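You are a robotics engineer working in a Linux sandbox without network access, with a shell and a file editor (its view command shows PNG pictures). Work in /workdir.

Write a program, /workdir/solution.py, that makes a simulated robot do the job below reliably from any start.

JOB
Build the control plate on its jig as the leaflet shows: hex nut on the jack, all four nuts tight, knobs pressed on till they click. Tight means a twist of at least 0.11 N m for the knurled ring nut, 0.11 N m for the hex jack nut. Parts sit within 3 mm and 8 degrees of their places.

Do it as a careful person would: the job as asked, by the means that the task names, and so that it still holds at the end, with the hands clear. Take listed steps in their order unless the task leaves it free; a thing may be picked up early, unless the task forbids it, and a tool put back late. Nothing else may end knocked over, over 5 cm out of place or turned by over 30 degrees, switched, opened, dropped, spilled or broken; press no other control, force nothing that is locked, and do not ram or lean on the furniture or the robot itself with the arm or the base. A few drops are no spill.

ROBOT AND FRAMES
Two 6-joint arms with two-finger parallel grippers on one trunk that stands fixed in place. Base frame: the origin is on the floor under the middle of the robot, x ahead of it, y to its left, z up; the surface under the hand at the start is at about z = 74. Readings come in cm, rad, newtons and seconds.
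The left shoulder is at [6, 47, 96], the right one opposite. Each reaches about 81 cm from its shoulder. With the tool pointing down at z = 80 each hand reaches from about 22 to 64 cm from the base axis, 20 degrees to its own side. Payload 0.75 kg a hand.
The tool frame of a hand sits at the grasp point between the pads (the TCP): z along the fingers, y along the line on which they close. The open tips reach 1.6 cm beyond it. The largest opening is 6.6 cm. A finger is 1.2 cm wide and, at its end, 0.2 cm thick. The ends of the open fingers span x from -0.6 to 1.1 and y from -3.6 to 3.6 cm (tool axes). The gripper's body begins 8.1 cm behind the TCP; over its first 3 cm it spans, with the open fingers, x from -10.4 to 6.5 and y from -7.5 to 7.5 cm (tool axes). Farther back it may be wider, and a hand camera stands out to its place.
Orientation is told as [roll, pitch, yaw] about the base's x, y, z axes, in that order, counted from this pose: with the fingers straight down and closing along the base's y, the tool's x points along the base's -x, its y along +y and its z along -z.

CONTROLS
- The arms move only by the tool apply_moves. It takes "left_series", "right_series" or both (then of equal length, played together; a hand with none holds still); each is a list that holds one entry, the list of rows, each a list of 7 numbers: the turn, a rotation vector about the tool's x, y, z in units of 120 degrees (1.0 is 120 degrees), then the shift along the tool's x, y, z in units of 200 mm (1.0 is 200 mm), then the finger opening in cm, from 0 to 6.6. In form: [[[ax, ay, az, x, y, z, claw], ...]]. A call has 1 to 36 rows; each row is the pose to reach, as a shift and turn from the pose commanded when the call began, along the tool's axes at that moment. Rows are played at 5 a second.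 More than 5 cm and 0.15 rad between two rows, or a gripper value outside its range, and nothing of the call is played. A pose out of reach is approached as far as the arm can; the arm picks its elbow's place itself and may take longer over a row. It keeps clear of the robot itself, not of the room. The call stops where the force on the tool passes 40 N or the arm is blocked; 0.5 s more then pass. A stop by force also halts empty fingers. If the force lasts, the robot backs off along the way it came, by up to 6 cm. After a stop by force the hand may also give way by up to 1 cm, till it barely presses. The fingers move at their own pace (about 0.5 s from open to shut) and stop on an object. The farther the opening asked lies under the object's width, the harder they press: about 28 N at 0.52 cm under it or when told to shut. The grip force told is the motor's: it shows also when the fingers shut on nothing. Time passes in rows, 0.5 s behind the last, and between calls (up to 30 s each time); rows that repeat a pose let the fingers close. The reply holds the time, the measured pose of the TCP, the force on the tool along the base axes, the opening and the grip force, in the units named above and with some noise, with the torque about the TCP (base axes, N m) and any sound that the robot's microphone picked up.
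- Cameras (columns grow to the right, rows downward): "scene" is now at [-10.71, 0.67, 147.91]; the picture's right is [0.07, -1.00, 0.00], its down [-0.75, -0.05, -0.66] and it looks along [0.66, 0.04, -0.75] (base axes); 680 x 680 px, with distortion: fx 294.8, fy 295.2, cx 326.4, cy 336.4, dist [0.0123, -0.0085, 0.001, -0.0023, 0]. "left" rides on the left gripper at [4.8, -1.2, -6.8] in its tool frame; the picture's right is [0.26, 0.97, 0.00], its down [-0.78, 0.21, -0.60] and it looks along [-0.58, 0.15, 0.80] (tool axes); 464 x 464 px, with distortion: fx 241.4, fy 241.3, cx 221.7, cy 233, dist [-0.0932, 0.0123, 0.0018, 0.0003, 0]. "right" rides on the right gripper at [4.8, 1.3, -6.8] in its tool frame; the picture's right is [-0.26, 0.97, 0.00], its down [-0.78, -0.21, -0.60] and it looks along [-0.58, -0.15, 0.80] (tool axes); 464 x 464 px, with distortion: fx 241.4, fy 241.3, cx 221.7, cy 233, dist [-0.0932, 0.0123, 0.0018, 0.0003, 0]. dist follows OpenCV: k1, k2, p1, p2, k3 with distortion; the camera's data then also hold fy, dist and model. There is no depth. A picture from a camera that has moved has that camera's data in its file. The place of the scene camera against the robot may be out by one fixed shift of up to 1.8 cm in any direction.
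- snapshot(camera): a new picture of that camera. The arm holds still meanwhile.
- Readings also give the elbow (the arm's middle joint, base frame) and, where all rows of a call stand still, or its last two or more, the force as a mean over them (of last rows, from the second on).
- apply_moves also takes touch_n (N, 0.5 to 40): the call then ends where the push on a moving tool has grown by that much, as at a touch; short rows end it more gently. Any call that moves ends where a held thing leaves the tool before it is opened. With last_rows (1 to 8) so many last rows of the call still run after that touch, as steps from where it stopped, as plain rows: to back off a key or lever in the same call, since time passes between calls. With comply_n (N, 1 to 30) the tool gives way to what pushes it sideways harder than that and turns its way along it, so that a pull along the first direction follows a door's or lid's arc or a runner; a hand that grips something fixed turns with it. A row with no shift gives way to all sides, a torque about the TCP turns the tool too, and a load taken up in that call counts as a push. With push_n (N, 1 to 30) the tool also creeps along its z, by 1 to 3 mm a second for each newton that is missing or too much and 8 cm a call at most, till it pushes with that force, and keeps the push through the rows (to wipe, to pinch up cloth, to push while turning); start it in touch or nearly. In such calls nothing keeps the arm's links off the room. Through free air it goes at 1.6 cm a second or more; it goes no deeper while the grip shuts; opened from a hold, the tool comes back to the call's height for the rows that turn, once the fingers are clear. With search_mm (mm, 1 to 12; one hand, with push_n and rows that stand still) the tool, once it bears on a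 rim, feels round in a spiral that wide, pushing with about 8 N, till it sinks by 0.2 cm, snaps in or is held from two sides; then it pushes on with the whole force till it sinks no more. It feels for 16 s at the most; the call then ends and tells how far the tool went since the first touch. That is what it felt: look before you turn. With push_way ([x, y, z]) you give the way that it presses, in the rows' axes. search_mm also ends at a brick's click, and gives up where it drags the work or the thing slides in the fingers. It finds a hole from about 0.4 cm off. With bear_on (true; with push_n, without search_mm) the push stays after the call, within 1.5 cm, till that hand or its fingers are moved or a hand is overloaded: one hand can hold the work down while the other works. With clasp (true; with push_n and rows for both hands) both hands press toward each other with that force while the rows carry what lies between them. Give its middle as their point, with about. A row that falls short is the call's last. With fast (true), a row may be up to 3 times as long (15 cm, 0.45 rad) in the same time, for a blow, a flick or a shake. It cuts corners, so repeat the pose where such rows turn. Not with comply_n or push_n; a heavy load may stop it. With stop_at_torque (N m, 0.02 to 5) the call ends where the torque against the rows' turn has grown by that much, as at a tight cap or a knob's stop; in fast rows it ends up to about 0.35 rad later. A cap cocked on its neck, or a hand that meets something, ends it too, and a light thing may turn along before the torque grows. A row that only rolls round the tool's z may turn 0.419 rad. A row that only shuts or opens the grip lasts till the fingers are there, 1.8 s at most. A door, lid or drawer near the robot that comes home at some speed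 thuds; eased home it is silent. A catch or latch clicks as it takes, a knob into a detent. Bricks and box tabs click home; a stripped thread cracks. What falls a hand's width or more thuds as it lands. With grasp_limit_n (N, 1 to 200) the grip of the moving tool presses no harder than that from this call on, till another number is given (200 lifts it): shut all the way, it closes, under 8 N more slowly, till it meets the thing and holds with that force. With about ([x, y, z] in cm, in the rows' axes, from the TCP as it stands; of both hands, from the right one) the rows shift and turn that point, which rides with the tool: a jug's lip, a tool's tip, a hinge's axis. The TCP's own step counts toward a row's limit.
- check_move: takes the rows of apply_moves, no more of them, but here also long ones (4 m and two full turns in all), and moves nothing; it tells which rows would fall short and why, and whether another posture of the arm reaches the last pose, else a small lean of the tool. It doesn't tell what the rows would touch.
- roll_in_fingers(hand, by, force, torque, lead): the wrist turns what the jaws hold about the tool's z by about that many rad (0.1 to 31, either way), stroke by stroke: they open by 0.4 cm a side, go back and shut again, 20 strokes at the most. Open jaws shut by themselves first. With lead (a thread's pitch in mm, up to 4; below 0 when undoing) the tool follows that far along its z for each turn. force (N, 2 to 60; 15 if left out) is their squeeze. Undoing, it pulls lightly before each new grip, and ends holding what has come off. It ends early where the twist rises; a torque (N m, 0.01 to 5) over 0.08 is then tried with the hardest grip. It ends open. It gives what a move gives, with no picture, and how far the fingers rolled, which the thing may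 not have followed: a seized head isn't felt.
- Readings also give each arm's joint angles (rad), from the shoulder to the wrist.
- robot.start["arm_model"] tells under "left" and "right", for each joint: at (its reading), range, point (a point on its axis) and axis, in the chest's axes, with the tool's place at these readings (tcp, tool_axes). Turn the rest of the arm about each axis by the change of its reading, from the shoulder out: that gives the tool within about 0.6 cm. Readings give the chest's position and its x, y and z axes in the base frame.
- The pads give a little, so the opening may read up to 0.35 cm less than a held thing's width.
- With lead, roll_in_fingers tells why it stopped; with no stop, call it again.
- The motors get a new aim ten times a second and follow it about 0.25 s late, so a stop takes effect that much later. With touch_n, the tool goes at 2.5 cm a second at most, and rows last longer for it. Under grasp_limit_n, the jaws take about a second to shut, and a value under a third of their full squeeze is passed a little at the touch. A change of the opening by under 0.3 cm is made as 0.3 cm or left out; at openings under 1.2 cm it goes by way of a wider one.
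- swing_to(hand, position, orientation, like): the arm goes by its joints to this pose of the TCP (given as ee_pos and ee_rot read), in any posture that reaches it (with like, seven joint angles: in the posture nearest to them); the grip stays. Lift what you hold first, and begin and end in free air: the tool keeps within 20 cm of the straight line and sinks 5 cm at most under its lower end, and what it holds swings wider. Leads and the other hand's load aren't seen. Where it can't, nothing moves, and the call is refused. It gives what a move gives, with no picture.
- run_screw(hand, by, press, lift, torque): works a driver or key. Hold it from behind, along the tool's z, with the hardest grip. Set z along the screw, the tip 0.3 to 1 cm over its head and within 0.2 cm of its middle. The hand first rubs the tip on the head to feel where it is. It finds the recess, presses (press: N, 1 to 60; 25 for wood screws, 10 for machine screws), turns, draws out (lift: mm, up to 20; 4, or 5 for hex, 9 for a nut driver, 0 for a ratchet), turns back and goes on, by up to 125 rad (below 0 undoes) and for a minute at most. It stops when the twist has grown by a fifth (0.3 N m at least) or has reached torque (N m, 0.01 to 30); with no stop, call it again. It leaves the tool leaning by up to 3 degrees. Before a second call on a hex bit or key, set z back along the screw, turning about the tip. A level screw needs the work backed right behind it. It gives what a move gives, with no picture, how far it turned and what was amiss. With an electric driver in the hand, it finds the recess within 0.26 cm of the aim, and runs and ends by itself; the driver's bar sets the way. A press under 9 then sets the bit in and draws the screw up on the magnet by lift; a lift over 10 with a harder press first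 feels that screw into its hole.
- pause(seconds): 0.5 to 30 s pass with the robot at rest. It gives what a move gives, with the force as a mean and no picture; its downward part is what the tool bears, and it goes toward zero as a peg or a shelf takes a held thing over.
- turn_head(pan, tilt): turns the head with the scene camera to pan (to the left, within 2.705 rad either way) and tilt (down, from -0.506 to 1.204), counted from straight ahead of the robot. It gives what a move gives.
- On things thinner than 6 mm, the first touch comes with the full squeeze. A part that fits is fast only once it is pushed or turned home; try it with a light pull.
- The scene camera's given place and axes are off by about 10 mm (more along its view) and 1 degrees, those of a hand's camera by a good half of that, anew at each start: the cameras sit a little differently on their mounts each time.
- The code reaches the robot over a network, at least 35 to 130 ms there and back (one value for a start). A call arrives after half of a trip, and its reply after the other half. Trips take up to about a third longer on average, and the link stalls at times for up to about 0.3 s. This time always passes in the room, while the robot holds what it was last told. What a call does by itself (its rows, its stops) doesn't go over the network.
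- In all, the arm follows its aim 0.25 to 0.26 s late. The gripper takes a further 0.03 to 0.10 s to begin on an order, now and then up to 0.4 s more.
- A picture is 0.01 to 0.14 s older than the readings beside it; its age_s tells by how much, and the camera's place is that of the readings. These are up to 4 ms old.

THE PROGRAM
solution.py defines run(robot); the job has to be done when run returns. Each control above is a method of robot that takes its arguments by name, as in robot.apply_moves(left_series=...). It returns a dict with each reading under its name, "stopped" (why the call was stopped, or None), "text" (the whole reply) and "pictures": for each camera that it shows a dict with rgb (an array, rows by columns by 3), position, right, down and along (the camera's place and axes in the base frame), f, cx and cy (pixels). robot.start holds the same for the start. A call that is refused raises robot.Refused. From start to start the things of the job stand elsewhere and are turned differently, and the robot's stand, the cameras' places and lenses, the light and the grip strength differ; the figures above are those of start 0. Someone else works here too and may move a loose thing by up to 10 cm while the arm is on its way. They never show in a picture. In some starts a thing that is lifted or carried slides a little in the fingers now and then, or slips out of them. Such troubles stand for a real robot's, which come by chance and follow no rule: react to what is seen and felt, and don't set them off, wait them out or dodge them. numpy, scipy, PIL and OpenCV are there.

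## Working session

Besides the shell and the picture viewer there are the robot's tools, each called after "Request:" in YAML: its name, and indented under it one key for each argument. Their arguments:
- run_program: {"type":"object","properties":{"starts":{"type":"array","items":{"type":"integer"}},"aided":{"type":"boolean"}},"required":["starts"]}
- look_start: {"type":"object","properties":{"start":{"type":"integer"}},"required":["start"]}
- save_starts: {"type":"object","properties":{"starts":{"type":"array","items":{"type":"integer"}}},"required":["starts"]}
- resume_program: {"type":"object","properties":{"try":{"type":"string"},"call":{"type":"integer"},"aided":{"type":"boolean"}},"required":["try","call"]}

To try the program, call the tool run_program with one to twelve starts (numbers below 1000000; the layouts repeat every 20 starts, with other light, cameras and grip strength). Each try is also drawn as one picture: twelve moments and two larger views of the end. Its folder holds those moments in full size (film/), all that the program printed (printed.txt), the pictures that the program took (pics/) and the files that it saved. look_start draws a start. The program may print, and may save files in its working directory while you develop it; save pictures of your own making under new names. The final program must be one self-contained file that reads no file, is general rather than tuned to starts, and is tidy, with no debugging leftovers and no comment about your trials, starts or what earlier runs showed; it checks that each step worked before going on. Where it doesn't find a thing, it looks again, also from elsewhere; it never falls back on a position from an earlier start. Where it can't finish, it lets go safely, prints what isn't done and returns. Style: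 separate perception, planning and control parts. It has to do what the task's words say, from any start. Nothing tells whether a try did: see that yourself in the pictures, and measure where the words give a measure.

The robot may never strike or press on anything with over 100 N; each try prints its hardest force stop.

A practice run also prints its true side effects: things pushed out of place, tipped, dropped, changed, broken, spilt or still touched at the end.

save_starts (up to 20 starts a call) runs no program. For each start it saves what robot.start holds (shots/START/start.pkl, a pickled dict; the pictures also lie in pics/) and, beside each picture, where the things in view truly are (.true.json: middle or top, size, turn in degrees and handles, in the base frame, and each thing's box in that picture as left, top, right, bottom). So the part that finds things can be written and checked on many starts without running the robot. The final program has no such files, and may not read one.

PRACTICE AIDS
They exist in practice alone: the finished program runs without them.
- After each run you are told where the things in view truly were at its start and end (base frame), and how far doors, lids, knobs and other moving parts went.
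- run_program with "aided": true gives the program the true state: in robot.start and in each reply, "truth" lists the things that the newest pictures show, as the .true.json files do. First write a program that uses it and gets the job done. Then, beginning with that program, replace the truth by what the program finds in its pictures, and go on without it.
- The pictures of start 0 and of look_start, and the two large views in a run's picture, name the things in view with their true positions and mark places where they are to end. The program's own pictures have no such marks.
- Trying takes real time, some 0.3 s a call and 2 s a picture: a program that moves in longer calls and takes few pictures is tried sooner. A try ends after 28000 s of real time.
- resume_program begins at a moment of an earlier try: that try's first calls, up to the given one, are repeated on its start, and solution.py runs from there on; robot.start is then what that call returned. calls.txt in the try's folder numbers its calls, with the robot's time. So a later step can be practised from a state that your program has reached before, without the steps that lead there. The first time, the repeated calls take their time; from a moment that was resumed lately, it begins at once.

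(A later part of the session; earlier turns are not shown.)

Request:
run_program:
  starts: [181,182,183,184,186,188,189,190,197,185,193,199]

```text
start 181: the program ran to its end; ended at 1729 s after 1259 calls; force stops 0; side effects: none; picture: runs/045_start181/film.png
truly, at the start (base frame, cm): control pot middle [36.6, -0.8, 75.6], turned -94.0 degrees; control pot middle [34.7, -15.1, 75.6], turned 178.0 degrees; control pot middle [55.3, 8.6, 75.6], turned 27.0 degrees; jack socket middle [34.1, 14.3, 75.5], turned 154.0 degrees; bare control plate middle [57.0, -5.0, 75.8], turned -90.0 degrees; brass washer middle [43.1, -22.4, 74.6], turned 85.0 degrees; brass washer middle [46.8, -20.9, 75.7], turned 90.0 degrees; brass washer middle [51.2, -20.9, 75.7], turned 90.0 degrees; brass washer middle [56.0, -22.7, 74.6], turned 86.0 degrees; knurled ring nut middle [42.4, -26.5, 75.8], turned 90.0 degrees; knurled ring nut middle [46.8, -26.5, 75.8], turned 90.0 degrees; knurled ring nut middle [51.2, -26.5, 75.8], turned 90.0 degrees; hex jack nut middle [55.6, -26.5, 75.8], turned 90.0 degrees; cream dome knob middle [34.2, 21.0, 74.9], turned -122.0 degrees; cream dome knob middle [62.2, -13.6, 74.9], turned -113.0 degrees; cream dome knob middle [49.6, 13.0, 74.9], turned 116.0 degrees
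truly, at the end (base frame, cm): control pot middle [44.4, 1.3, 77.4], turned -93.0 degrees; control pot middle [44.4, -2.8, 77.4], turned -91.0 degrees; bare control plate middle [45.0, -5.0, 77.1], turned -90.0 degrees; brass washer middle [45.0, 1.3, 77.3], turned 104.0 degrees; brass washer middle [45.0, -2.8, 77.3], turned 87.0 degrees; knurled ring nut middle [45.0, 1.3, 77.6], turned 69.0 degrees; knurled ring nut middle [45.0, -7.1, 77.6], turned 76.0 degrees; knurled ring nut middle [45.0, -2.9, 77.6], turned 67.0 degrees; hex jack nut middle [45.0, -11.3, 77.6], turned -86.0 degrees; cream dome knob middle [45.0, 1.3, 78.9], turned -128.0 degrees; cream dome knob middle [45.0, -7.1, 78.9], turned -142.0 degrees; cream dome knob middle [45.0, -2.9, 78.9], turned 115.0 degrees; red pickup middle [33.5, 32.5, 75.0], turned -87.0 degrees; yellow lead middle [38.5, -42.5, 74.2]; blue pickup middle [41.5, 32.5, 75.0], turned -94.0 degrees; white box left front ear middle [33.9, 49.6, 74.1], turned to -0.0 degrees (shut 90.0, open 0.0)
truly, parts that move: white box left front ear turns from 90 (shut) to 0 (open) degrees: -0 at the start, -0 to -0 on the way, -0 at the end
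DONE 1259 calls []

start 182: the program ran to its end; ended at 2824 s after 1980 calls; force stops 0; side effects: none; picture: runs/045_start182/film.png
truly, at the start (base frame, cm): control pot middle [49.0, 22.1, 75.6], turned 107.0 degrees; control pot middle [39.0, 5.6, 75.6], turned -137.0 degrees; control pot middle [48.6, 15.2, 75.6], turned 93.0 degrees; jack socket middle [42.3, 20.8, 75.5], turned -101.0 degrees; bare control plate middle [62.0, -5.0, 75.8], turned -90.0 degrees; brass washer middle [56.3, -22.6, 74.6], turned 78.0 degrees; knurled ring nut middle [47.4, -26.5, 75.8], turned 90.0 degrees; knurled ring nut middle [51.8, -26.5, 75.8], turned 90.0 degrees; knurled ring nut middle [56.2, -26.5, 75.8], turned 90.0 degrees; hex jack nut middle [60.6, -26.5, 75.8], turned 90.0 degrees; cream dome knob middle [35.1, 12.0, 74.9], turned -56.0 degrees; cream dome knob middle [60.6, 7.8, 74.9], turned -137.0 degrees; cream dome knob middle [58.7, 17.0, 74.9], turned 167.0 degrees; red pickup middle [38.5, 32.5, 75.0], turned -87.0 degrees
truly, at the end (base frame, cm): control pot middle [49.3, 1.3, 77.4], turned -92.0 degrees; control pot middle [49.4, -2.9, 77.4], turned -91.0 degrees; bare control plate middle [50.0, -5.0, 77.1], turned -90.0 degrees; brass washer middle [50.0, 1.3, 77.3], turned -160.0 degrees; brass washer middle [50.0, -7.1, 77.3], turned 63.0 degrees; brass washer middle [50.0, -2.9, 77.3], turned 57.0 degrees; knurled ring nut middle [50.0, 1.3, 77.6], turned 81.0 degrees; knurled ring nut middle [50.0, -7.1, 77.6], turned 76.0 degrees; knurled ring nut middle [50.0, -2.9, 77.6], turned 92.0 degrees; hex jack nut middle [50.0, -11.3, 77.6], turned -49.0 degrees; cream dome knob middle [50.0, -2.9, 78.9], turned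 -55.0 degrees; cream dome knob middle [50.0, -7.1, 78.9], turned 174.0 degrees; cream dome knob middle [50.0, 1.3, 78.9], turned 146.0 degrees; red pickup middle [38.5, 32.5, 75.0], turned -87.0 degrees; yellow lead middle [43.5, -42.5, 74.2]; white box left front ear middle [38.9, 49.6, 74.1], turned to -0.0 degrees (shut 90.0, open 0.0)
truly, parts that move: white box left front ear turns from 90 (shut) to 0 (open) degrees: -0 at the start, -0 to -0 on the way, -0 at the end; white box inner wall turns from 90 (shut) to 0 (open) degrees: 0 at the start, 0 to 0 on the way, 0 at the end; white box wall top turns from 90 (shut) to 0 (open) degrees: -0 at the start, -0 to -0 on the way, -0 at the end; white box front wall turns from 90 (shut) to 0 (open) degrees: -0 at the start, -0 to -0 on the way, -0 at the end; white box left side turns from 90 (shut) to 0 (open) degrees: 0 at the start, 0 to 0 on the way, 0 at the end
Going on after a mishap: the arm was stopped.
Going on after a mishap: the fingers missed the ring nut.
Going on after a mishap: the fingers have jumped on the ring nut.
DONE 1980 calls []

start 183: the program ran to its end; ended at 958 s after 542 calls; force stops 0; side effects: none; picture: runs/045_start183/film.png
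truly, at the start (base frame, cm): control pot middle [58.0, 23.3, 75.6], turned 89.0 degrees; control pot middle [56.3, 12.9, 75.6], turned -98.0 degrees; control pot middle [45.8, 26.8, 75.6], turned 8.0 degrees; jack socket middle [52.1, -7.0, 75.5], turned 33.0 degrees; bare control plate middle [57.0, 0.0, 75.8], turned -90.0 degrees; brass washer middle [42.4, -15.9, 75.7], turned 90.0 degrees; brass washer middle [47.0, -17.8, 74.6], turned 93.0 degrees; brass washer middle [51.5, -18.1, 74.6], turned 96.0 degrees; brass washer middle [55.6, -15.9, 75.7], turned 90.0 degrees; knurled ring nut middle [42.4, -21.5, 75.8], turned 90.0 degrees; knurled ring nut middle [46.8, -21.5, 75.8], turned 90.0 degrees; knurled ring nut middle [51.2, -21.5, 75.8], turned 90.0 degrees; hex jack nut middle [55.6, -21.5, 75.8], turned 90.0 degrees; cream dome knob middle [59.6, 31.2, 74.9], turned -120.0 degrees; cream dome knob middle [37.0, 13.0, 74.9], turned -109.0 degrees; cream dome knob middle [51.8, 1.5, 74.9], turned -2.0 degrees
truly, at the end (base frame, cm): control pot middle [44.3, 2.1, 77.4], turned -90.0 degrees; control pot middle [44.4, -2.1, 77.4], turned -91.0 degrees; control pot middle [44.3, 6.3, 77.4], turned -90.0 degrees; jack socket middle [45.0, -6.3, 76.3], turned 90.0 degrees; bare control plate middle [53.9, 0.8, 74.4], turned -90.0 degrees; brass washer middle [42.4, -15.9, 75.7], turned 90.0 degrees; brass washer middle [47.0, -17.8, 74.6], turned 93.0 degrees; brass washer middle [51.5, -18.1, 74.6], turned 96.0 degrees; brass washer middle [55.6, -15.9, 75.7], turned 90.0 degrees; knurled ring nut middle [42.4, -21.5, 75.8], turned 90.0 degrees; knurled ring nut middle [46.8, -21.5, 75.8], turned 90.0 degrees; knurled ring nut middle [51.2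, -21.5, 75.8], turned 90.0 degrees; hex jack nut middle [55.6, -21.5, 75.8], turned 90.0 degrees; cream dome knob middle [59.6, 31.2, 74.9], turned -120.0 degrees; cream dome knob middle [37.0, 13.0, 74.9], turned -109.0 degrees; cream dome knob middle [50.6, 2.5, 74.9], turned -5.0 degrees
Going on after a mishap: the arm was stopped.
Going on after a mishap: no plate is to be found.
FAILED Trouble('the plate keeps going wrong')

start 184: the program ran to its end; ended at 2242 s after 1671 calls; force stops 0; side effects: none; picture: runs/045_start184/film.png
truly, at the start (base frame, cm): control pot middle [37.5, -11.0, 75.6], turned 40.0 degrees; control pot middle [64.1, 12.7, 75.6], turned -87.0 degrees; control pot middle [50.7, 7.6, 75.6], turned -147.0 degrees; jack socket middle [45.9, 6.2, 75.5], turned 2.0 degrees; bare control plate middle [62.0, -10.0, 75.8], turned -90.0 degrees; brass washer middle [47.4, -25.9, 75.7], turned 90.0 degrees; brass washer middle [51.8, -25.9, 75.7], turned 90.0 degrees; brass washer middle [56.2, -25.9, 75.7], turned 90.0 degrees; brass washer middle [60.6, -25.9, 75.7], turned 90.0 degrees; knurled ring nut middle [47.4, -31.5, 75.8], turned 90.0 degrees; knurled ring nut middle [51.8, -31.5, 75.8], turned 90.0 degrees; knurled ring nut middle [56.2, -31.5, 75.8], turned 90.0 degrees; hex jack nut middle [60.6, -31.5, 75.8], turned 90.0 degrees; cream dome knob middle [55.6, 10.5, 74.9], turned 35.0 degrees; cream dome knob middle [52.7, 20.4, 74.9], turned -172.0 degrees; cream dome knob middle [63.5, 8.9, 74.9], turned -92.0 degrees
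truly, at the end (base frame, cm): control pot middle [49.7, -4.3, 77.4], turned -28.0 degrees; control pot middle [49.4, -7.9, 77.4], turned -91.0 degrees; bare control plate middle [50.0, -10.0, 77.1], turned -90.0 degrees; hex jack nut middle [50.0, -16.3, 77.6], turned -88.0 degrees; cream dome knob middle [50.0, -3.7, 78.9], turned 11.0 degrees; cream dome knob middle [50.0, -7.9, 78.9], turned -166.0 degrees; cream dome knob middle [50.0, -12.1, 78.9], turned -137.0 degrees; red pickup middle [38.5, 27.5, 75.0], turned -87.0 degrees; white box left front ear middle [38.9, 44.6, 74.1], turned to -0.0 degrees (shut 90.0, open 0.0); yellow lead middle [43.5, -47.5, 74.2]; blue pickup middle [46.5, 27.5, 75.0], turned -94.0 degrees; white box left side middle [38.9, 54.8, 74.1], turned to 0.0 degrees (shut 90.0, open 0.0); white box inner wall middle [50.0, 39.3, 74.1], turned to 0.0 degrees (shut 90.0, open 0.0); white box wall top middle [50.0, 42.0, 74.1], turned to -0.0 degrees (shut 90.0, open 0.0); white box front wall middle [50.0, 44.8, 74.1], turned to -0.0 degrees (shut 90.0, open 0.0); blue lead middle [43.5, -59.0, 74.2]
truly, parts that move: white box inner wall turns from 90 (shut) to 0 (open) degrees: 0 at the start, 0 to 0 on the way, 0 at the end; white box wall top turns from 90 (shut) to 0 (open) degrees: -0 at the start, -0 to -0 on the way, -0 at the end; white box left front ear turns from 90 (shut) to 0 (open) degrees: -0 at the start, -0 to -0 on the way, -0 at the end; white box left side turns from 90 (shut) to 0 (open) degrees: 0 at the start, 0 to 0 on the way, 0 at the end; white box right front ear turns from 90 (shut) to 0 (open) degrees: -0 at the start, -0 to -0 on the way, -0 at the end; white box front wall turns from 90 (shut) to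 0 (open) degrees: -0 at the start, -0 to -0 on the way, -0 at the end
Going on after a mishap: the washer cannot be set down as it is held.
Going on after a mishap: the fingers missed the ring nut.
DONE 1671 calls []

start 186: the program ran to its end; ended at 1594 s after 1191 calls; force stops 0; side effects: none; picture: runs/045_start186/film.png
truly, at the start (base frame, cm): control pot middle [31.7, 24.4, 75.6], turned -170.0 degrees; control pot middle [33.5, 10.1, 75.6], turned -15.0 degrees; control pot middle [33.7, 33.5, 75.6], turned -82.0 degrees; jack socket middle [28.9, 12.9, 75.5], turned 168.0 degrees; bare control plate middle [57.0, 10.0, 75.8], turned -90.0 degrees; brass washer middle [42.2, -7.8, 74.6], turned 91.0 degrees; brass washer middle [47.6, -7.5, 74.6], turned 84.0 degrees; brass washer middle [51.2, -5.9, 75.7], turned 90.0 degrees; brass washer middle [55.6, -7.1, 75.2], turned 111.0 degrees; knurled ring nut middle [42.4, -11.5, 75.8], turned 90.0 degrees; knurled ring nut middle [46.8, -11.5, 75.8], turned 90.0 degrees; knurled ring nut middle [51.2, -11.5, 75.8], turned 90.0 degrees; hex jack nut middle [55.6, -11.5, 75.8], turned 90.0 degrees; cream dome knob middle [51.5, 29.2, 74.9], turned 65.0 degrees; cream dome knob middle [55.4, 41.3, 74.9], turned 134.0 degrees; cream dome knob middle [36.8, 17.6, 74.9], turned -152.0 degrees
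truly, at the end (base frame, cm): control pot middle [44.4, 12.1, 77.4], turned -92.0 degrees; control pot middle [44.4, 7.9, 77.4], turned -92.0 degrees; control pot middle [44.3, 16.3, 77.4], turned -90.0 degrees; jack socket middle [45.0, 3.7, 76.3], turned 89.0 degrees; bare control plate middle [45.0, 10.0, 77.1], turned -90.0 degrees; brass washer middle [45.0, 16.3, 77.3], turned 51.0 degrees; brass washer middle [45.0, 12.1, 77.3], turned 90.0 degrees; brass washer middle [45.0, 3.7, 77.3], turned -101.0 degrees; knurled ring nut middle [45.0, 16.3, 77.6], turned 75.0 degrees; hex jack nut middle [45.0, 3.7, 77.6], turned -75.0 degrees; cream dome knob middle [45.0, 12.1, 78.9], turned 73.0 degrees; cream dome knob middle [45.0, 16.3, 78.9], turned 136.0 degrees; cream dome knob middle [45.0, 7.9, 78.9], turned -149.0 degrees; red pickup middle [33.5, 47.5, 75.0], turned -87.0 degrees; blue lead middle [38.5, -39.0, 74.2]; yellow lead middle [38.5, -27.5, 74.2]
DONE 1191 calls []

start 188: the program ran to its end; ended at 1626 s after 1201 calls; force stops 0; side effects: none; picture: runs/045_start188/film.png
truly, at the start (base frame, cm): control pot middle [43.6, 20.6, 75.6], turned 143.0 degrees; control pot middle [52.9, 25.5, 75.6], turned 137.0 degrees; control pot middle [31.5, -0.1, 75.6], turned -11.0 degrees; jack socket middle [52.2, -9.6, 75.5], turned -145.0 degrees; bare control plate middle [57.0, 0.0, 75.8], turned -90.0 degrees; brass washer middle [42.4, -15.9, 75.7], turned 90.0 degrees; brass washer middle [46.8, -15.9, 75.7], turned 90.0 degrees; brass washer middle [51.2, -15.9, 75.7], turned 90.0 degrees; brass washer middle [54.9, -17.5, 74.6], turned 87.0 degrees; knurled ring nut middle [42.4, -21.5, 75.8], turned 90.0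 degrees; knurled ring nut middle [46.8, -21.5, 75.8], turned 90.0 degrees; knurled ring nut middle [51.2, -21.5, 75.8], turned 90.0 degrees; hex jack nut middle [55.6, -21.5, 75.8], turned 90.0 degrees; cream dome knob middle [33.4, 10.0, 74.9], turned 61.0 degrees; cream dome knob middle [36.3, 25.3, 74.9], turned 176.0 degrees; cream dome knob middle [52.0, 14.4, 74.9], turned 95.0 degrees
truly, at the end (base frame, cm): control pot middle [44.3, -2.1, 77.4], turned -92.0 degrees; control pot middle [44.3, 6.3, 77.4], turned -91.0 degrees; jack socket middle [45.0, -6.3, 76.3], turned -91.0 degrees; bare control plate middle [45.0, 0.0, 77.1], turned -90.0 degrees; brass washer middle [44.9, 6.3, 77.3], turned -106.0 degrees; brass washer middle [45.0, -2.1, 77.3], turned 78.0 degrees; brass washer middle [45.0, 2.1, 77.3], turned 67.0 degrees; brass washer middle [45.0, -6.3, 77.3], turned 80.0 degrees; knurled ring nut middle [45.0, -2.1, 77.6], turned 77.0 degrees; knurled ring nut middle [45.0, 6.3, 77.6], turned -72.0 degrees; knurled ring nut middle [45.0, 2.1, 77.6], turned -145.0 degrees; hex jack nut middle [45.0, -6.3, 77.6], turned -81.0 degrees; cream dome knob middle [45.0, 2.1, 78.9], turned 72.0 degrees; cream dome knob middle [45.0, -2.1, 78.9], turned 171.0 degrees; cream dome knob middle [45.0, 6.3, 78.9], turned 89.0 degrees; red pickup middle [33.5, 37.5, 75.0], turned -87.0 degrees
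Going on after a mishap: the arm was stopped.
DONE 1201 calls []

start 189: the program ran to its end; ended at 1787 s after 1329 calls; force stops 0; side effects: none; picture: runs/045_start189/film.png
truly, at the start (base frame, cm): control pot middle [33.0, -4.5, 75.6], turned 22.0 degrees; control pot middle [29.9, 13.0, 75.6], turned -64.0 degrees; control pot middle [48.9, 35.3, 75.6], turned 138.0 degrees; jack socket middle [62.0, 6.4, 75.5], turned -33.0 degrees; bare control plate middle [57.0, 5.0, 75.8], turned -90.0 degrees; brass washer middle [42.4, -10.9, 75.7], turned 90.0 degrees; brass washer middle [47.5, -12.5, 74.6], turned 100.0 degrees; brass washer middle [51.2, -10.9, 75.7], turned 90.0 degrees; brass washer middle [55.5, -12.9, 74.6], turned 88.0 degrees; knurled ring nut middle [42.4, -16.5, 75.8], turned 90.0 degrees; knurled ring nut middle [46.8, -16.5, 75.8], turned 90.0 degrees; knurled ring nut middle [51.2, -16.5, 75.8], turned 90.0 degrees; hex jack nut middle [55.6, -16.5, 75.8], turned 90.0 degrees; cream dome knob middle [37.2, 19.9, 74.9], turned 35.0 degrees; cream dome knob middle [37.7, 3.3, 74.9], turned 139.0 degrees; cream dome knob middle [53.1, 26.3, 74.9], turned 29.0 degrees
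truly, at the end (base frame, cm): control pot middle [44.3, 7.1, 77.4], turned -90.0 degrees; control pot middle [44.3, 11.3, 77.4], turned -89.0 degrees; control pot middle [44.3, 2.9, 77.4], turned -89.0 degrees; jack socket middle [45.0, -1.3, 76.3], turned -91.0 degrees; bare control plate middle [45.0, 5.0, 77.1], turned -90.0 degrees; brass washer middle [45.0, 11.3, 77.3], turned 80.0 degrees; brass washer middle [45.0, -1.3, 77.3], turned 31.0 degrees; brass washer middle [45.0, 7.1, 77.3], turned 105.0 degrees; brass washer middle [44.9, 3.0, 77.3], turned 49.0 degrees; knurled ring nut middle [45.0, 11.3, 77.6], turned 87.0 degrees; hex jack nut middle [45.0, -1.3, 77.6], turned -69.0 degrees; cream dome knob middle [45.0, 11.3, 78.9], turned 31.0 degrees; cream dome knob middle [45.0, 2.9, 78.9], turned 137.0 degrees; cream dome knob middle [45.0, 7.1, 78.9], turned 30.0 degrees; red pickup middle [33.5, 42.5, 75.0], turned -87.0 degrees; yellow lead middle [38.5, -32.5, 74.2]
Going on after a mishap: the pot is no longer where it was.
Going on after a mishap: the arm was stopped.
Going on after a mishap: the fingers have jumped on the hex nut.
DONE 1329 calls []

start 190: the program ran to its end; ended at 1647 s after 1257 calls; force stops 0; side effects: none; picture: runs/045_start190/film.png
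truly, at the start (base frame, cm): control pot middle [32.8, -8.3, 75.6], turned 84.0 degrees; control pot middle [41.7, 28.1, 75.6], turned 20.0 degrees; control pot middle [31.3, 16.9, 75.6], turned -82.0 degrees; jack socket middle [37.6, 9.4, 75.5], turned -31.0 degrees; bare control plate middle [57.0, 10.0, 75.8], turned -90.0 degrees; brass washer middle [42.4, -6.0, 75.7], turned 91.0 degrees; brass washer middle [46.8, -5.9, 75.7], turned 90.0 degrees; brass washer middle [51.2, -5.9, 75.7], turned 90.0 degrees; brass washer middle [55.9, -7.4, 74.6], turned 92.0 degrees; knurled ring nut middle [42.4, -11.5, 75.8], turned 90.0 degrees; knurled ring nut middle [46.8, -11.5, 75.8], turned 90.0 degrees; knurled ring nut middle [51.2, -11.5, 75.8], turned 90.0 degrees; hex jack nut middle [55.6, -11.5, 75.8], turned 90.0 degrees; cream dome knob middle [51.0, 18.0, 74.9], turned -151.0 degrees; cream dome knob middle [51.0, 25.5, 74.9], turned -108.0 degrees; cream dome knob middle [54.3, 29.6, 74.9], turned -92.0 degrees
truly, at the end (base frame, cm): control pot middle [44.3, 7.9, 77.4], turned -92.0 degrees; control pot middle [44.3, 12.1, 77.4], turned -91.0 degrees; control pot middle [44.3, 16.3, 77.4], turned -92.0 degrees; jack socket middle [45.0, 3.7, 76.3], turned -92.0 degrees; bare control plate middle [45.0, 10.0, 77.1], turned -89.0 degrees; brass washer middle [44.9, 16.3, 77.3], turned -70.0 degrees; brass washer middle [45.0, 12.1, 77.3], turned 82.0 degrees; brass washer middle [45.0, 7.9, 77.3], turned 52.0 degrees; brass washer middle [45.0, 3.7, 77.3], turned 15.0 degrees; knurled ring nut middle [45.0, 16.3, 77.6], turned 73.0 degrees; hex jack nut middle [45.0, 3.7, 77.6], turned -79.0 degrees; cream dome knob middle [45.0, 16.3, 78.9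], turned -150.0 degrees; cream dome knob middle [45.0, 12.1, 78.9], turned -103.0 degrees; cream dome knob middle [45.0, 7.9, 78.9], turned -92.0 degrees; red pickup middle [33.5, 47.5, 75.0], turned -87.0 degrees; blue lead middle [38.5, -39.0, 74.2]
Going on after a mishap: the fingers did not get down round the plate.
Going on after a mishap: the fingers did not get down round the plate.
DONE 1257 calls []

start 197: the program ran to its end; ended at 1624 s after 1185 calls; force stops 0; side effects: none; picture: runs/045_start197/film.png
truly, at the start (base frame, cm): control pot middle [33.7, 2.0, 75.6], turned -141.0 degrees; control pot middle [41.4, 21.6, 75.6], turned -124.0 degrees; control pot middle [31.1, 14.1, 75.6], turned -123.0 degrees; jack socket middle [36.5, 26.1, 75.5], turned -166.0 degrees; bare control plate middle [57.0, 5.0, 75.8], turned -90.0 degrees; brass washer middle [42.4, -10.9, 75.7], turned 90.0 degrees; brass washer middle [46.8, -10.9, 75.7], turned 90.0 degrees; brass washer middle [51.4, -12.6, 74.6], turned 88.0 degrees; brass washer middle [56.0, -12.1, 75.1], turned 90.0 degrees; knurled ring nut middle [42.4, -16.5, 75.8], turned 90.0 degrees; knurled ring nut middle [46.8, -16.5, 75.8], turned 90.0 degrees; knurled ring nut middle [51.2, -16.5, 75.8], turned 90.0 degrees; hex jack nut middle [55.6, -16.5, 75.8], turned 90.0 degrees; cream dome knob middle [34.0, 20.2, 74.9], turned -149.0 degrees; cream dome knob middle [43.4, 26.4, 74.9], turned 97.0 degrees; cream dome knob middle [53.3, 29.5, 74.9], turned -11.0 degrees
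truly, at the end (base frame, cm): control pot middle [44.4, 7.1, 77.4], turned -92.0 degrees; control pot middle [44.3, 2.9, 77.4], turned -90.0 degrees; control pot middle [44.4, 11.3, 77.4], turned -91.0 degrees; jack socket middle [45.0, -1.3, 76.3], turned 88.0 degrees; bare control plate middle [45.0, 5.0, 77.1], turned -90.0 degrees; brass washer middle [45.0, 2.9, 77.3], turned 97.0 degrees; brass washer middle [45.0, 11.3, 77.3], turned 29.0 degrees; brass washer middle [44.9, -1.3, 77.3], turned 13.0 degrees; brass washer middle [45.0, 7.1, 77.3], turned -139.0 degrees; knurled ring nut middle [45.0, 11.3, 77.6], turned 66.0 degrees; hex jack nut middle [45.0, -1.3, 77.6], turned -79.0 degrees; cream dome knob middle [45.0, 7.1, 78.9], turned -149.0 degrees; cream dome knob middle [45.0, 2.9, 78.9], turned 96.0 degrees; cream dome knob middle [45.0, 11.3, 78.9], turned -16.0 degrees; red pickup middle [33.5, 42.5, 75.0], turned -87.0 degrees; yellow lead middle [38.5, -32.5, 74.2]
Going on after a mishap: the washer is no longer where it was.
DONE 1185 calls []

start 185: the program ran to its end; ended at 1488 s after 1115 calls; force stops 0; side effects: none; picture: runs/045_start185/film.png
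truly, at the start (base frame, cm): control pot middle [43.0, 10.6, 75.6], turned -76.0 degrees; control pot middle [45.6, -11.7, 75.6], turned 96.0 degrees; control pot middle [48.0, 3.9, 75.6], turned -167.0 degrees; jack socket middle [46.8, -16.7, 75.5], turned 35.0 degrees; bare control plate middle [52.0, -10.0, 75.8], turned -90.0 degrees; brass washer middle [37.4, -25.9, 75.7], turned 90.0 degrees; brass washer middle [41.8, -25.9, 75.7], turned 90.0 degrees; brass washer middle [46.2, -25.9, 75.7], turned 90.0 degrees; brass washer middle [50.6, -25.9, 75.7], turned 90.0 degrees; knurled ring nut middle [37.4, -31.5, 75.8], turned 90.0 degrees; knurled ring nut middle [41.8, -31.5, 75.8], turned 90.0 degrees; knurled ring nut middle [46.2, -31.5, 75.8], turned 90.0 degrees; hex jack nut middle [50.6, -31.5, 75.8], turned 90.0 degrees; cream dome knob middle [44.4, 18.9, 74.9], turned 32.0 degrees; cream dome knob middle [32.0, -7.0, 74.9], turned 24.0 degrees; cream dome knob middle [47.2, -5.8, 74.9], turned -28.0 degrees
truly, at the end (base frame, cm): control pot middle [39.3, -7.9, 77.4], turned -92.0 degrees; control pot middle [39.3, -3.7, 77.4], turned -92.0 degrees; control pot middle [39.4, -12.1, 77.4], turned -92.0 degrees; bare control plate middle [40.0, -10.0, 77.1], turned -90.0 degrees; brass washer middle [40.0, -3.7, 77.3], turned 82.0 degrees; brass washer middle [40.0, -12.1, 77.3], turned 56.0 degrees; brass washer middle [40.0, -7.9, 77.3], turned 80.0 degrees; knurled ring nut middle [40.0, -3.7, 77.6], turned 87.0 degrees; knurled ring nut middle [40.0, -7.9, 77.6], turned 75.0 degrees; knurled ring nut middle [40.0, -12.1, 77.6], turned 83.0 degrees; hex jack nut middle [40.0, -16.3, 77.6], turned -80.0 degrees; cream dome knob middle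 [40.0, -12.1, 78.9], turned 29.0 degrees; cream dome knob middle [40.0, -3.7, 78.9], turned 21.0 degrees; cream dome knob middle [40.0, -7.9, 78.9], turned -29.0 degrees; red pickup middle [28.5, 27.5, 75.0], turned -87.0 degrees; white box left front ear middle [28.9, 44.6, 74.1], turned to -0.0 degrees (shut 90.0, open 0.0)
truly, parts that move: white box left front ear turns from 90 (shut) to 0 (open) degrees: -0 at the start, -0 to -0 on the way, -0 at the end
Going on after a mishap: the fingers missed the pot.
DONE 1115 calls []

start 193: the program ran to its end; ended at 2159 s after 1407 calls; force stops 0; side effects: none; picture: runs/045_start193/film.png
truly, at the start (base frame, cm): control pot middle [28.1, -5.9, 75.6], turned -86.0 degrees; control pot middle [45.5, 36.0, 75.6], turned 156.0 degrees; control pot middle [34.0, 21.1, 75.6], turned 9.0 degrees; jack socket middle [27.1, 5.6, 75.5], turned 153.0 degrees; bare control plate middle [52.0, 5.0, 75.8], turned -90.0 degrees; brass washer middle [36.9, -12.3, 74.6], turned 102.0 degrees; brass washer middle [42.1, -12.6, 74.6], turned 95.0 degrees; brass washer middle [46.2, -10.9, 75.7], turned 90.0 degrees; brass washer middle [50.6, -10.9, 75.7], turned 90.0 degrees; knurled ring nut middle [37.4, -16.5, 75.8], turned 90.0 degrees; knurled ring nut middle [41.8, -16.5, 75.8], turned 90.0 degrees; knurled ring nut middle [46.2, -16.5, 75.8], turned 90.0 degrees; hex jack nut middle [50.6, -16.5, 75.8], turned 90.0 degrees; cream dome knob middle [46.0, 4.9, 74.9], turned 9.0 degrees; cream dome knob middle [26.6, 20.3, 74.9], turned -54.0 degrees; cream dome knob middle [32.8, 7.9, 74.9], turned 123.0 degrees
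truly, at the end (base frame, cm): control pot middle [39.3, 2.9, 77.4], turned -91.0 degrees; control pot middle [39.3, 7.1, 77.4], turned -92.0 degrees; control pot middle [39.3, 11.3, 77.4], turned -92.0 degrees; jack socket middle [40.0, -1.3, 76.3], turned 90.0 degrees; bare control plate middle [40.0, 5.0, 77.1], turned -90.0 degrees; brass washer middle [40.1, -1.3, 77.3], turned 122.0 degrees; brass washer middle [39.9, 11.3, 77.3], turned 67.0 degrees; brass washer middle [40.0, 7.0, 77.3], turned 78.0 degrees; knurled ring nut middle [40.0, 11.3, 77.6], turned 78.0 degrees; hex jack nut middle [40.0, -1.3, 77.6], turned -46.0 degrees; cream dome knob middle [40.0, 2.9, 78.9], turned 14.0 degrees; cream dome knob middle [40.0, 7.1, 78.9], turned -58.0 degrees; cream dome knob middle [40.0, 11.3, 78.9], turned 120.0 degrees; red pickup middle [28.5, 42.5, 75.0], turned -87.0 degrees; blue pickup middle [36.5, 42.5, 75.0], turned -94.0 degrees; yellow lead middle [33.5, -32.5, 74.2]
Going on after a mishap: the fingers missed the washer.
DONE 1407 calls []

start 199: the program ran to its end; ended at 1774 s after 1297 calls; force stops 0; side effects: none; picture: runs/045_start199/film.png
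truly, at the start (base frame, cm): control pot middle [51.9, 21.1, 75.6], turned 178.0 degrees; control pot middle [30.3, -2.8, 75.6], turned -129.0 degrees; control pot middle [38.1, 18.7, 75.6], turned 25.0 degrees; jack socket middle [43.5, 13.3, 75.5], turned 163.0 degrees; bare control plate middle [57.0, -5.0, 75.8], turned -90.0 degrees; brass washer middle [42.6, -22.6, 74.6], turned 75.0 degrees; brass washer middle [46.8, -20.9, 75.7], turned 90.0 degrees; brass washer middle [51.2, -20.9, 75.7], turned 90.0 degrees; brass washer middle [55.3, -22.6, 74.6], turned 103.0 degrees; knurled ring nut middle [42.4, -26.5, 75.8], turned 90.0 degrees; knurled ring nut middle [46.8, -26.5, 75.8], turned 90.0 degrees; knurled ring nut middle [51.2, -26.5, 75.8], turned 90.0 degrees; hex jack nut middle [55.6, -26.5, 75.8], turned 90.0 degrees; cream dome knob middle [50.0, 12.8, 74.9], turned 111.0 degrees; cream dome knob middle [28.9, 7.8, 74.9], turned -40.0 degrees; cream dome knob middle [52.3, -9.9, 74.9], turned -17.0 degrees
truly, at the end (base frame, cm): control pot middle [44.4, -2.9, 77.4], turned -91.0 degrees; control pot middle [44.3, 1.3, 77.4], turned -93.0 degrees; bare control plate middle [45.0, -5.0, 77.1], turned -90.0 degrees; brass washer middle [45.0, -7.1, 77.3], turned 91.0 degrees; brass washer middle [45.0, 1.3, 77.3], turned 109.0 degrees; brass washer middle [45.0, -2.8, 77.3], turned 81.0 degrees; knurled ring nut middle [45.0, 1.3, 77.6], turned 82.0 degrees; knurled ring nut middle [45.0, -7.1, 77.6], turned 78.0 degrees; knurled ring nut middle [45.0, -2.9, 77.6], turned 84.0 degrees; hex jack nut middle [45.0, -11.3, 77.6], turned -67.0 degrees; cream dome knob middle [45.0, -7.1, 78.9], turned 109.0 degrees; cream dome knob middle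 [45.0, 1.3, 78.9], turned -36.0 degrees; cream dome knob middle [45.0, -2.9, 78.9], turned -15.0 degrees; red pickup middle [33.5, 32.5, 75.0], turned -87.0 degrees; yellow lead middle [38.5, -42.5, 74.2]; blue pickup middle [41.5, 32.5, 75.0], turned -94.0 degrees
truly, parts that move: white box left front ear turns from 90 (shut) to 0 (open) degrees: -0 at the start, -0 to -0 on the way, -0 at the end; white box inner wall turns from 90 (shut) to 0 (open) degrees: 0 at the start, 0 to 0 on the way, 0 at the end; white box wall top turns from 90 (shut) to 0 (open) degrees: -0 at the start, -0 to -0 on the way, -0 at the end; white box front wall turns from 90 (shut) to 0 (open) degrees: -0 at the start, -0 to -0 on the way, -0 at the end
DONE 1297 calls []
```

```bash
cd /workdir; cat dev/lg.sh; grep -n "TASK\|TROUBLE\|INSPECTED\|DOUBT" runs/045_start183/log.txt | cut -c1-160
```

```text
#!/bin/bash
# usage: lg.sh RUN_START [from-call] [to-call] [exclude]
cd /workdir; R=$(ls -d runs/*$1 | tail -1); awk -v a=${2:-0} -v b=${3:-99999} '{ if ($1 ~ /^\[[0-9]+\]$/) n=substr($1,2,length($1)-2)+0; if (n>=a && n<=b) print }' $R/log.txt | grep -Ev "${4:-station|CHECKPOINT}" | sed -e 's/  */ /g' -e 's/\[ /[/g' | cut -c1-${W:-200}
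36:[61] TASK fetch pot 6.300 t 100.400 cpu 24 real 148
50:[88] TASK fetch pot 2.100 t 140.400 cpu 27 real 187
66:[114] TASK fetch pot -2.100 t 176.700 cpu 29 real 221
84:[143] TASK fetch jack -6.300 t 213.600 cpu 32 real 263
106:[177] TASK fetch plate 0 t 265.600 cpu 35 real 315
129:[193] TROUBLE the arm was stopped
135:[199] TASK fetch plate 0 t 297.800 cpu 39 real 347
257:[267] TASK fetch plate 0 t 430.200 cpu 68 real 478
368:[333] TASK fetch plate 0 t 561.300 cpu 95 real 606
437:[375] TASK fetch plate 0 t 640.200 cpu 110 real 684
504:[414] TASK fetch plate 0 t 714.200 cpu 123 real 751
605:[456] INSPECTED plate 0 missing
606:[456] TROUBLE no plate is to be found
611:[463] INSPECTED plate 0 missing
612:[463] TASK fetch plate 0 t 799.700 cpu 147 real 836
678:[503] TASK fetch plate 0 t 879.100 cpu 162 real 907
```

```bash
cd /workdir; grep -n "TASK\|TROUBLE\|INSPECTED\|DOUBT" runs/045_start184/log.txt | cut -c1-160
```

```text
41:[63] TASK fetch pot 6.300 t 108.200 cpu 25 real 149
60:[96] TASK fetch pot 2.100 t 168.700 cpu 27 real 208
76:[126] TASK fetch pot 2.100 t 212.200 cpu 30 real 250
93:[156] TASK fetch pot -2.100 t 252.300 cpu 33 real 287
107:[189] TASK fetch pot -2.100 t 297.900 cpu 35 real 326
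126:[221] TASK fetch jack -6.300 t 340.800 cpu 38 real 370
143:[247] TASK fetch jack -6.300 t 379.100 cpu 40 real 404
162:[273] TASK fetch plate 0 t 421.300 cpu 42 real 442
192:[302] TASK fetch washer 6.300 t 461.300 cpu 47 real 495
210:[333] TASK fetch washer 2.100 t 500.300 cpu 50 real 546
228:[364] TASK fetch washer -2.100 t 539.400 cpu 52 real 604
246:[394] TASK fetch washer -6.300 t 576.600 cpu 54 real 654
263:[416] TASK fetch ring nut 2.100 t 602.600 cpu 56 real 687
280:[440] DOUBT washer 6.300
285:[444] INSPECTED washer 6.300 missing
288:[446] TASK fetch washer 6.300 t 641.600 cpu 60 real 731
300:[460] TROUBLE the washer cannot be set down as it is held
309:[473] TASK fetch washer 6.300 t 671.700 cpu 62 real 796
326:[503] TASK fasten ring nut 2.100 t 706.300 cpu 63 real 846
396:[632] DOUBT washer -6.300
399:[636] INSPECTED washer -6.300 seated
400:[636] TASK fetch ring nut -2.100 t 889.700 cpu 66 real 1241
417:[664] DOUBT washer -6.300
422:[668] INSPECTED washer -6.300 missing
425:[670] TASK fetch washer -6.300 t 932.900 cpu 69 real 1292
443:[697] TASK fasten ring nut -2.100 t 961.900 cpu 70 real 1347
503:[816] TASK fetch hex nut -6.300 t 1124.700 cpu 71 real 1685
520:[843] TASK fasten hex nut -6.300 t 1155.900 cpu 73 real 1746
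580:[964] TASK fetch ring nut 6.300 t 1318.300 cpu 74 real 2100
597:[993] TASK fasten ring nut 6.300 t 1353.900 cpu 76 real 2153
719:[1307] TROUBLE the fingers missed the ring nut
722:[1312] INSPECTED ring nut 6.300 seated
725:[1314] INSPECTED plate 0 seated
728:[1318] TASK fasten ring nut 6.300 t 1788.800 cpu 80 real 2843
790:[1449] TASK fetch knob 6.300 t 1955.800 cpu 81 real 3138
805:[1483] TASK fasten knob 6.300 t 2001.100 cpu 83 real 3200
817:[1503] TASK fetch knob 2.100 t 2027.000 cpu 83 real 3258
831:[1532] TASK fetch knob 2.100 t 2066.300 cpu 85 real 3289
846:[1562] TASK fasten knob 2.100 t 2105.900 cpu 86 real 3334
857:[1577] TASK fetch knob -2.100 t 2121.100 cpu 87 real 3378
870:[1611] TASK fetch knob -2.100 t 2166.900 cpu 88 real 3419
885:[1641] TASK fasten knob -2.100 t 2206.400 cpu 89 real 3474
900:[1661] INSPECTED plate 0 seated
905:[1665] INSPECTED pot 6.300 hidden
908:[1667] INSPECTED pot 2.100 seated
911:[1669] INSPECTED pot -2.100 seated
```

```bash
cd /workdir; W=220 bash dev/lg.sh 045_start183 177 270
```

```text
[177] sight jack -6.300 seated 1.000 4.151 0.628 [-0.015 -6.239 0.83 ] 1.253 -0.460
[177] sight pot -2.100 seated 0.952 4.367 0.670 [0.011 -2.115 1.84 ] 0.241 0.289
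[177] TASK fetch plate 0 t 265.600 cpu 35 real 315
[179] sight pot -2.100 seated 0.938 6.286 0.733 [-0.015 -2.106 1.83 ] 0.324 -0.604
[179] sight jack -6.300 seated 0.859 4.813 0.647 [0.027 -6.254 0.761] 0.681 -0.959
[181] sight pot 6.300 seated 0.942 6.465 0.749 [-0.035 6.342 1.825] 0.534 0.145
[181] sight pot 2.100 seated 0.973 7.512 0.746 [-0.043 2.147 1.818] 0.242 -0.095
[181] sight pot -2.100 seated 0.980 10.743 0.748 [-0.021 -2.073 1.82 ] 0.433 -0.635
[181] sight jack -6.300 seated 0.669 5.563 0.703 [-0.01 -6.313 0.767] 0.863 1.646
[181] plan plate 2.073 right [11.982 -0.014 1.726] 30.445 False True [0. 0. 3.4]
[183] plate 0.400 0.941 0.775 [11.988 -0.012 1.681] [0.076 -1.138 0.059] 1.700
[183] plate 1.900 0.938 0.774 [11.987 -0.012 1.683] [0.071 -1.116 0.056] 1.700
[183] plate 4 0.802 0.775 [11.987 -0.012 1.684] [0.056 -1.122 0.044] 1.700
[183] found [11.981 -0.014 0. ] [('plate', [12.0, -0.0, 1.7], 0, 1, 0.77)]
[183] plan plate 2.011 right [11.987 -0.012 1.684] 25.541 False True [0. 0. 3.4]
[185] seen plate 0.810 [0.01 0.03 0.021 -0.002 0. -0. ]
[189] glide 3 [0.017 0.107 -0.051]
[190] grip [0.017 0.107 -0.051] 3.490 27.100 [11.896 -6.184 1.176]
[191] held plate 0.884 0.884 [-0.051 0.028 0.041 -0.003 0.026 -0.016]
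[193] TEXT right stopped in row 8 (right hand): the held thing left the tool; the commanded pose is now the measured one ["right joints allow a turn about the tool's z of: [1.047, -5.061]", 'stopped in row 8 (right hand)
[193] TROUBLE the arm was stopped
[199] plate 0.400 0.841 0.320 [9.385 -1.1 1.063] [-0.503 30.67 -0.721] 0.121
[199] plate 1.900 0.761 0.859 [9.025 -1.197 0.31 ] [-0.284 -9.155 -0.241] 1.101
[199] plate 4 0.646 0.313 [9.289 -1.073 1.323] [0.426 31.979 0.152] 0.995
[199] found [6.32 -6.233 0. ] [('plate', [9.0, -1.2, 0.3], 0, 9, 0.86)]
[199] TASK fetch plate 0 t 297.800 cpu 39 real 347
[201] sight pot -2.100 seated 0.942 6.487 0.739 [-0.022 -2.105 1.824] 0.508 -0.467
[201] sight jack -6.300 seated 0.796 4.904 0.628 [0.044 -6.247 0.765] 1.161 -1.228
[203] sight pot 6.300 seated 0.935 6.252 0.731 [-0.025 6.299 1.862] 0.223 0.034
[203] sight pot 2.100 seated 0.974 7.119 0.747 [-0.006 2.156 1.819] 0.804 -0.188
[203] sight pot -2.100 seated 0.979 10.384 0.740 [0.003 -2.082 1.832] 0.435 -0.640
[203] sight jack -6.300 seated 0.558 4.215 0.675 [-0.005 -6.307 0.777] 0.449 1.293
[203] plan plate inf left [9.025 -1.197 0.31 ] 9.159 False True [0. 0. 3.4]
[205] plate 0.400 0.935 0.275 [9.363 -1.031 1.185] [-1.035 31.472 -1.187] 0.121
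[205] plate 1.900 0.866 0.518 [8.536 -1.18 1.518] [4.74 2.567 1.832] 1.326
[205] plate 4 0.722 0.513 [8.584 -2.065 1.415] [0.312 2.164 0.038] 1.239
[205] found [9.009 -1.196 0. ] []
[209] plate 0.400 0.938 0.263 [7.942 -1.364 1.195] [-0.199 35.376 0.159] 1.438
[209] plate 1.900 0.893 0.277 [7.909 -1.345 1.241] [0.613 37.032 0.772] 1.438
[209] plate 4 0.782 0.267 [7.904 -1.347 1.272] [0.178 36.123 0.341] 1.438
[209] found [12. 0. 0.] []
[211] plate 0.400 0.691 0.518 [11.071 0.332 1.766] [5.003 14.905 6.048] 1.627
[211] plate 1.900 0.645 0.390 [12.656 -1.291 1.364] [2.881 -36.944 1.154] 1.700
[211] plate 4 0.566 0.281 [9.943 -1.05 1.609] [7.795 12.268 -4.759] 1.135
[211] found [-9. 22. 0.] []
[213] plate 0.400 0.710 0.295 [8.57 3.713 1.257] [1.278 25.938 0.58 ] 1.170
[213] plate 1.900 0.687 0.412 [8.862 -0.362 1.171] [2.185 25.15 4.186] 1.165
[213] plate 4 0.599 0.333 [8.828 -0.369 1.218] [1.649 31.147 5.14 ] 1.165
[213] found [9. 24. 0.] []
[215] plate 0.400 0.942 0.470 [8.576 -0.765 1.239] [3.735 20.387 1.695] 1.234
[215] plate 1.900 0.906 0.443 [8.55 -0.767 1.247] [3.74 21.911 1.738] 1.268
[215] plate 4 0.803 0.308 [7.987 -1.217 1.418] [-2.797 42.457 -1.557] 1.417
[215] found [12. 8. 0.] []
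[217] plate 0.400 0.785 0.637 [8.573 -0.872 1.416] [1.061 -39.672 0.317] 1.170
[217] plate 1.900 0.742 0.672 [7.988 -0.771 1.557] [4.469 -0.415 3.678] 1.511
[217] plate 4 0.674 0.676 [7.984 -0.766 1.565] [4.403 -0.558 3.627] 1.511
[217] found [-9. 6. 0.] [('plate', [8.0, -0.8, 1.6], 4, 4, 0.68)]
[217] plan plate 1.192 left [7.984 -0.766 1.565] 20.628 False True [0. 0. 3.4]
[219] plate 0.400 0.881 0.317 [9.39 -1.221 0.951] [0.02 26.484 0.012] 0.995
[219] plate 1.900 0.815 0.646 [9.106 -1.158 0.347] [-1.304 -22.49 -0.265] 1.044
[219] plate 4 0.684 0.238 [7.789 -1.486 1.271] [0.325 31.639 0.644] 1.435
[219] found [7.983 -0.774 0. ] []
[221] plate 0.400 0.939 0.273 [7.939 -1.339 1.185] [0.136 34.876 0.373] 1.438
[221] plate 1.900 0.893 0.276 [7.869 -1.306 1.36 ] [0.424 37.227 0.524] 1.438
[221] plate 4 0.785 0.268 [7.905 -1.342 1.275] [0.204 35.426 0.404] 1.438
[221] found [12. 0. 0.] []
[223] plate 0.400 0.734 0.566 [10.916 0.236 1.734] [4.302 20.516 5.663] 1.526
[223] plate 1.900 0.687 0.428 [12.683 -1.472 1.375] [-0.292 -37.234 -0.006] 1.700
[223] plate 4 0.607 0.290 [9.888 -1.514 1.609] [7.929 12.056 -4.917] 1.121
[223] found [-9. 22. 0.] []
[225] plate 0.400 0.705 0.305 [8.566 3.724 1.259] [1.198 26.002 0.442] 1.170
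[225] plate 1.900 0.696 0.436 [8.825 -0.36 1.182] [2.275 23.713 3.627] 1.165
[225] plate 4 0.606 0.246 [8.418 2.923 1.21 ] [0.809 33.018 0.073] 1.268
[225] found [9. 24. 0.] []
[227] plate 0.400 0.943 0.448 [8.551 -0.773 1.241] [3.501 20.923 1.625] 1.268
[227] plate 1.900 0.907 0.432 [8.529 -0.772 1.251] [3.483 22.122 1.639] 1.268
[227] plate 4 0.801 0.755 [8.74 -0.755 1.347] [4.346 2.096 1.192] 1.239
[227] found [12. 8. 0.] [('plate', [8.7, -0.8, 1.3], 1, 5, 0.76)]
[227] plan plate 1.940 left [8.74 -0.755 1.347] 15.747 False True [0. 0. 3.4]
[229] plate 0.400 0.935 0.203 [8.053 -0.433 1.139] [1.096 31.573 1.292] 1.511
[229] plate 1.900 0.875 0.220 [7.948 -1.789 1.204] [-0.291 35.302 -0.85 ] 1.387
[229] plate 4 0.748 0.264 [9.318 -0.954 1.266] [1.94 31.099 1.944] 0.995
[229] found [8.744 -0.762 0. ] []
[231] plate 0.400 0.940 0.274 [7.924 -1.285 1.157] [1.466 35.311 0.974] 1.438
[231] plate 1.900 0.891 0.263 [7.855 -1.346 1.349] [0.564 37.506 0.453] 1.438
[231] plate 4 0.789 0.261 [7.889 -1.377 1.268] [0.359 35.521 0.315] 1.438
[231] found [12. 0. 0.] []
[233] plate 0.400 0.740 0.515 [11.061 0.325 1.769] [5.094 14.602 6.063] 1.620
[233] plate 1.900 0.693 0.314 [12.718 -1.132 1.272] [-1.56 -35.405 -0.352] 1.700
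[233] plate 4 0.615 0.579 [10.976 -0.048 1.641] [2.311 19.719 2.47 ] 1.536
[233] found [-9. 22. 0.] []
[235] plate 0.400 0.705 0.293 [8.573 3.718 1.259] [1.072 26.14 0.461] 1.170
[235] plate 1.900 0.680 0.431 [8.854 -0.371 1.175] [2.143 24.638 3.936] 1.165
[235] plate 4 0.593 0.365 [8.832 -0.327 1.236] [2.046 29.145 4.83 ] 1.165
[235] found [9. 24. 0.] []
[237] plate 0.400 0.947 0.473 [8.591 -0.767 1.235] [3.838 20.526 1.724] 1.238
[237] plate 1.900 0.905 0.443 [8.564 -0.771 1.237] [3.792 22.178 1.743] 1.268
[237] plate 4 0.813 0.302 [8.03 -1.252 1.304] [-3.116 41.982 -1.636] 1.417
[237] found [12. 8. 0.] []
[239] plate 0.400 0.800 0.643 [8.589 -0.904 1.449] [1.213 -41.797 0.26 ] 1.086
[239] plate 1.900 0.759 0.693 [8.022 -0.789 1.571] [4.375 -0.697 3.448] 1.510
[239] plate 4 0.692 0.693 [8.023 -0.789 1.571] [4.358 -0.7 3.429] 1.510
[239] found [-9. 6. 0.] [('plate', [8.0, -0.8, 1.6], 3, 4, 0.69)]
[239] plan plate 1.218 left [8.023 -0.789 1.571] 20.681 False True [0. 0. 3.4]
[241] plate 0.400 0.946 0.432 [8.648 -0.753 1.329] [4.677 19.739 1.733] 1.239
[241] plate 1.900 0.879 0.788 [9.002 -1.069 0.572] [1.389 -24.753 -0.008] 1.101
[241] plate 4 0.746 0.886 [9.036 -1.137 0.317] [0.116 -8.071 -0.027] 1.101
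[241] found [8.022 -0.797 0. ] [('plate', [9.0, -1.1, 0.3], 0, 8, 0.89)]
[241] plan plate inf left [9.036 -1.137 0.317] 8.072 False True [0. 0. 3.4]
[254] glide 8 [0.125 0.11 0.265]
[255] dragged [-2.276 2.276 0. ] [7.158 1.469 0.32 ] [5.2 0.9 9.5]
[262] plate 0.400 0.859 0.535 [8.348 -0.714 1.462] [4.449 1.233 2.248] 1.428
[262] plate 1.900 0.796 0.533 [8.345 -0.711 1.467] [4.423 1.278 2.235] 1.428
[262] plate 4 0.677 0.286 [7.667 -1.086 1.383] [0.853 33.14 0.898] 1.508
[262] found [6.747 1.139 0. ] []
[264] plate 0.400 0.903 0.248 [7.955 -1.394 1.173] [-1.668 37.685 -1.745] 1.417
[264] plate 1.900 0.863 0.257 [8.241 -1.478 0.916] [0.377 28.331 0.375] 1.360
[264] plate 4 0.728 0.275 [9.302 -0.97 1.162] [-0.486 32.413 -0.448] 0.113
[264] found [6.747 1.139 0. ] []
[267] plate 0.400 0.920 0.435 [8.67 -0.478 1.228] [4.52 21.798 1.566] 1.239
[267] plate 1.900 0.852 0.431 [8.662 -0.476 1.234] [4.564 22.304 1.581] 1.239
[267] plate 4 0.728 0.775 [8.952 -0.688 0.574] [1.577 -21.385 0.013] 1.101
[267] found [6.747 1.139 0. ] [('plate', [9.0, -0.7, 0.6], 0, 21, 0.78)]
[267] TASK fetch plate 0 t 430.200 cpu 68 real 478
[269] sight pot 6.300 seated 0.945 9.235 0.637 [-0.013 6.383 1.798] 1.058 -0.343
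[269] sight pot 2.100 seated 0.974 9.909 0.740 [-0.047 2.162 1.826] 0.138 0.003
[269] sight pot -2.100 seated 0.960 6.949 0.738 [-0.031 -2.078 1.819] 0.525 -0.642
```

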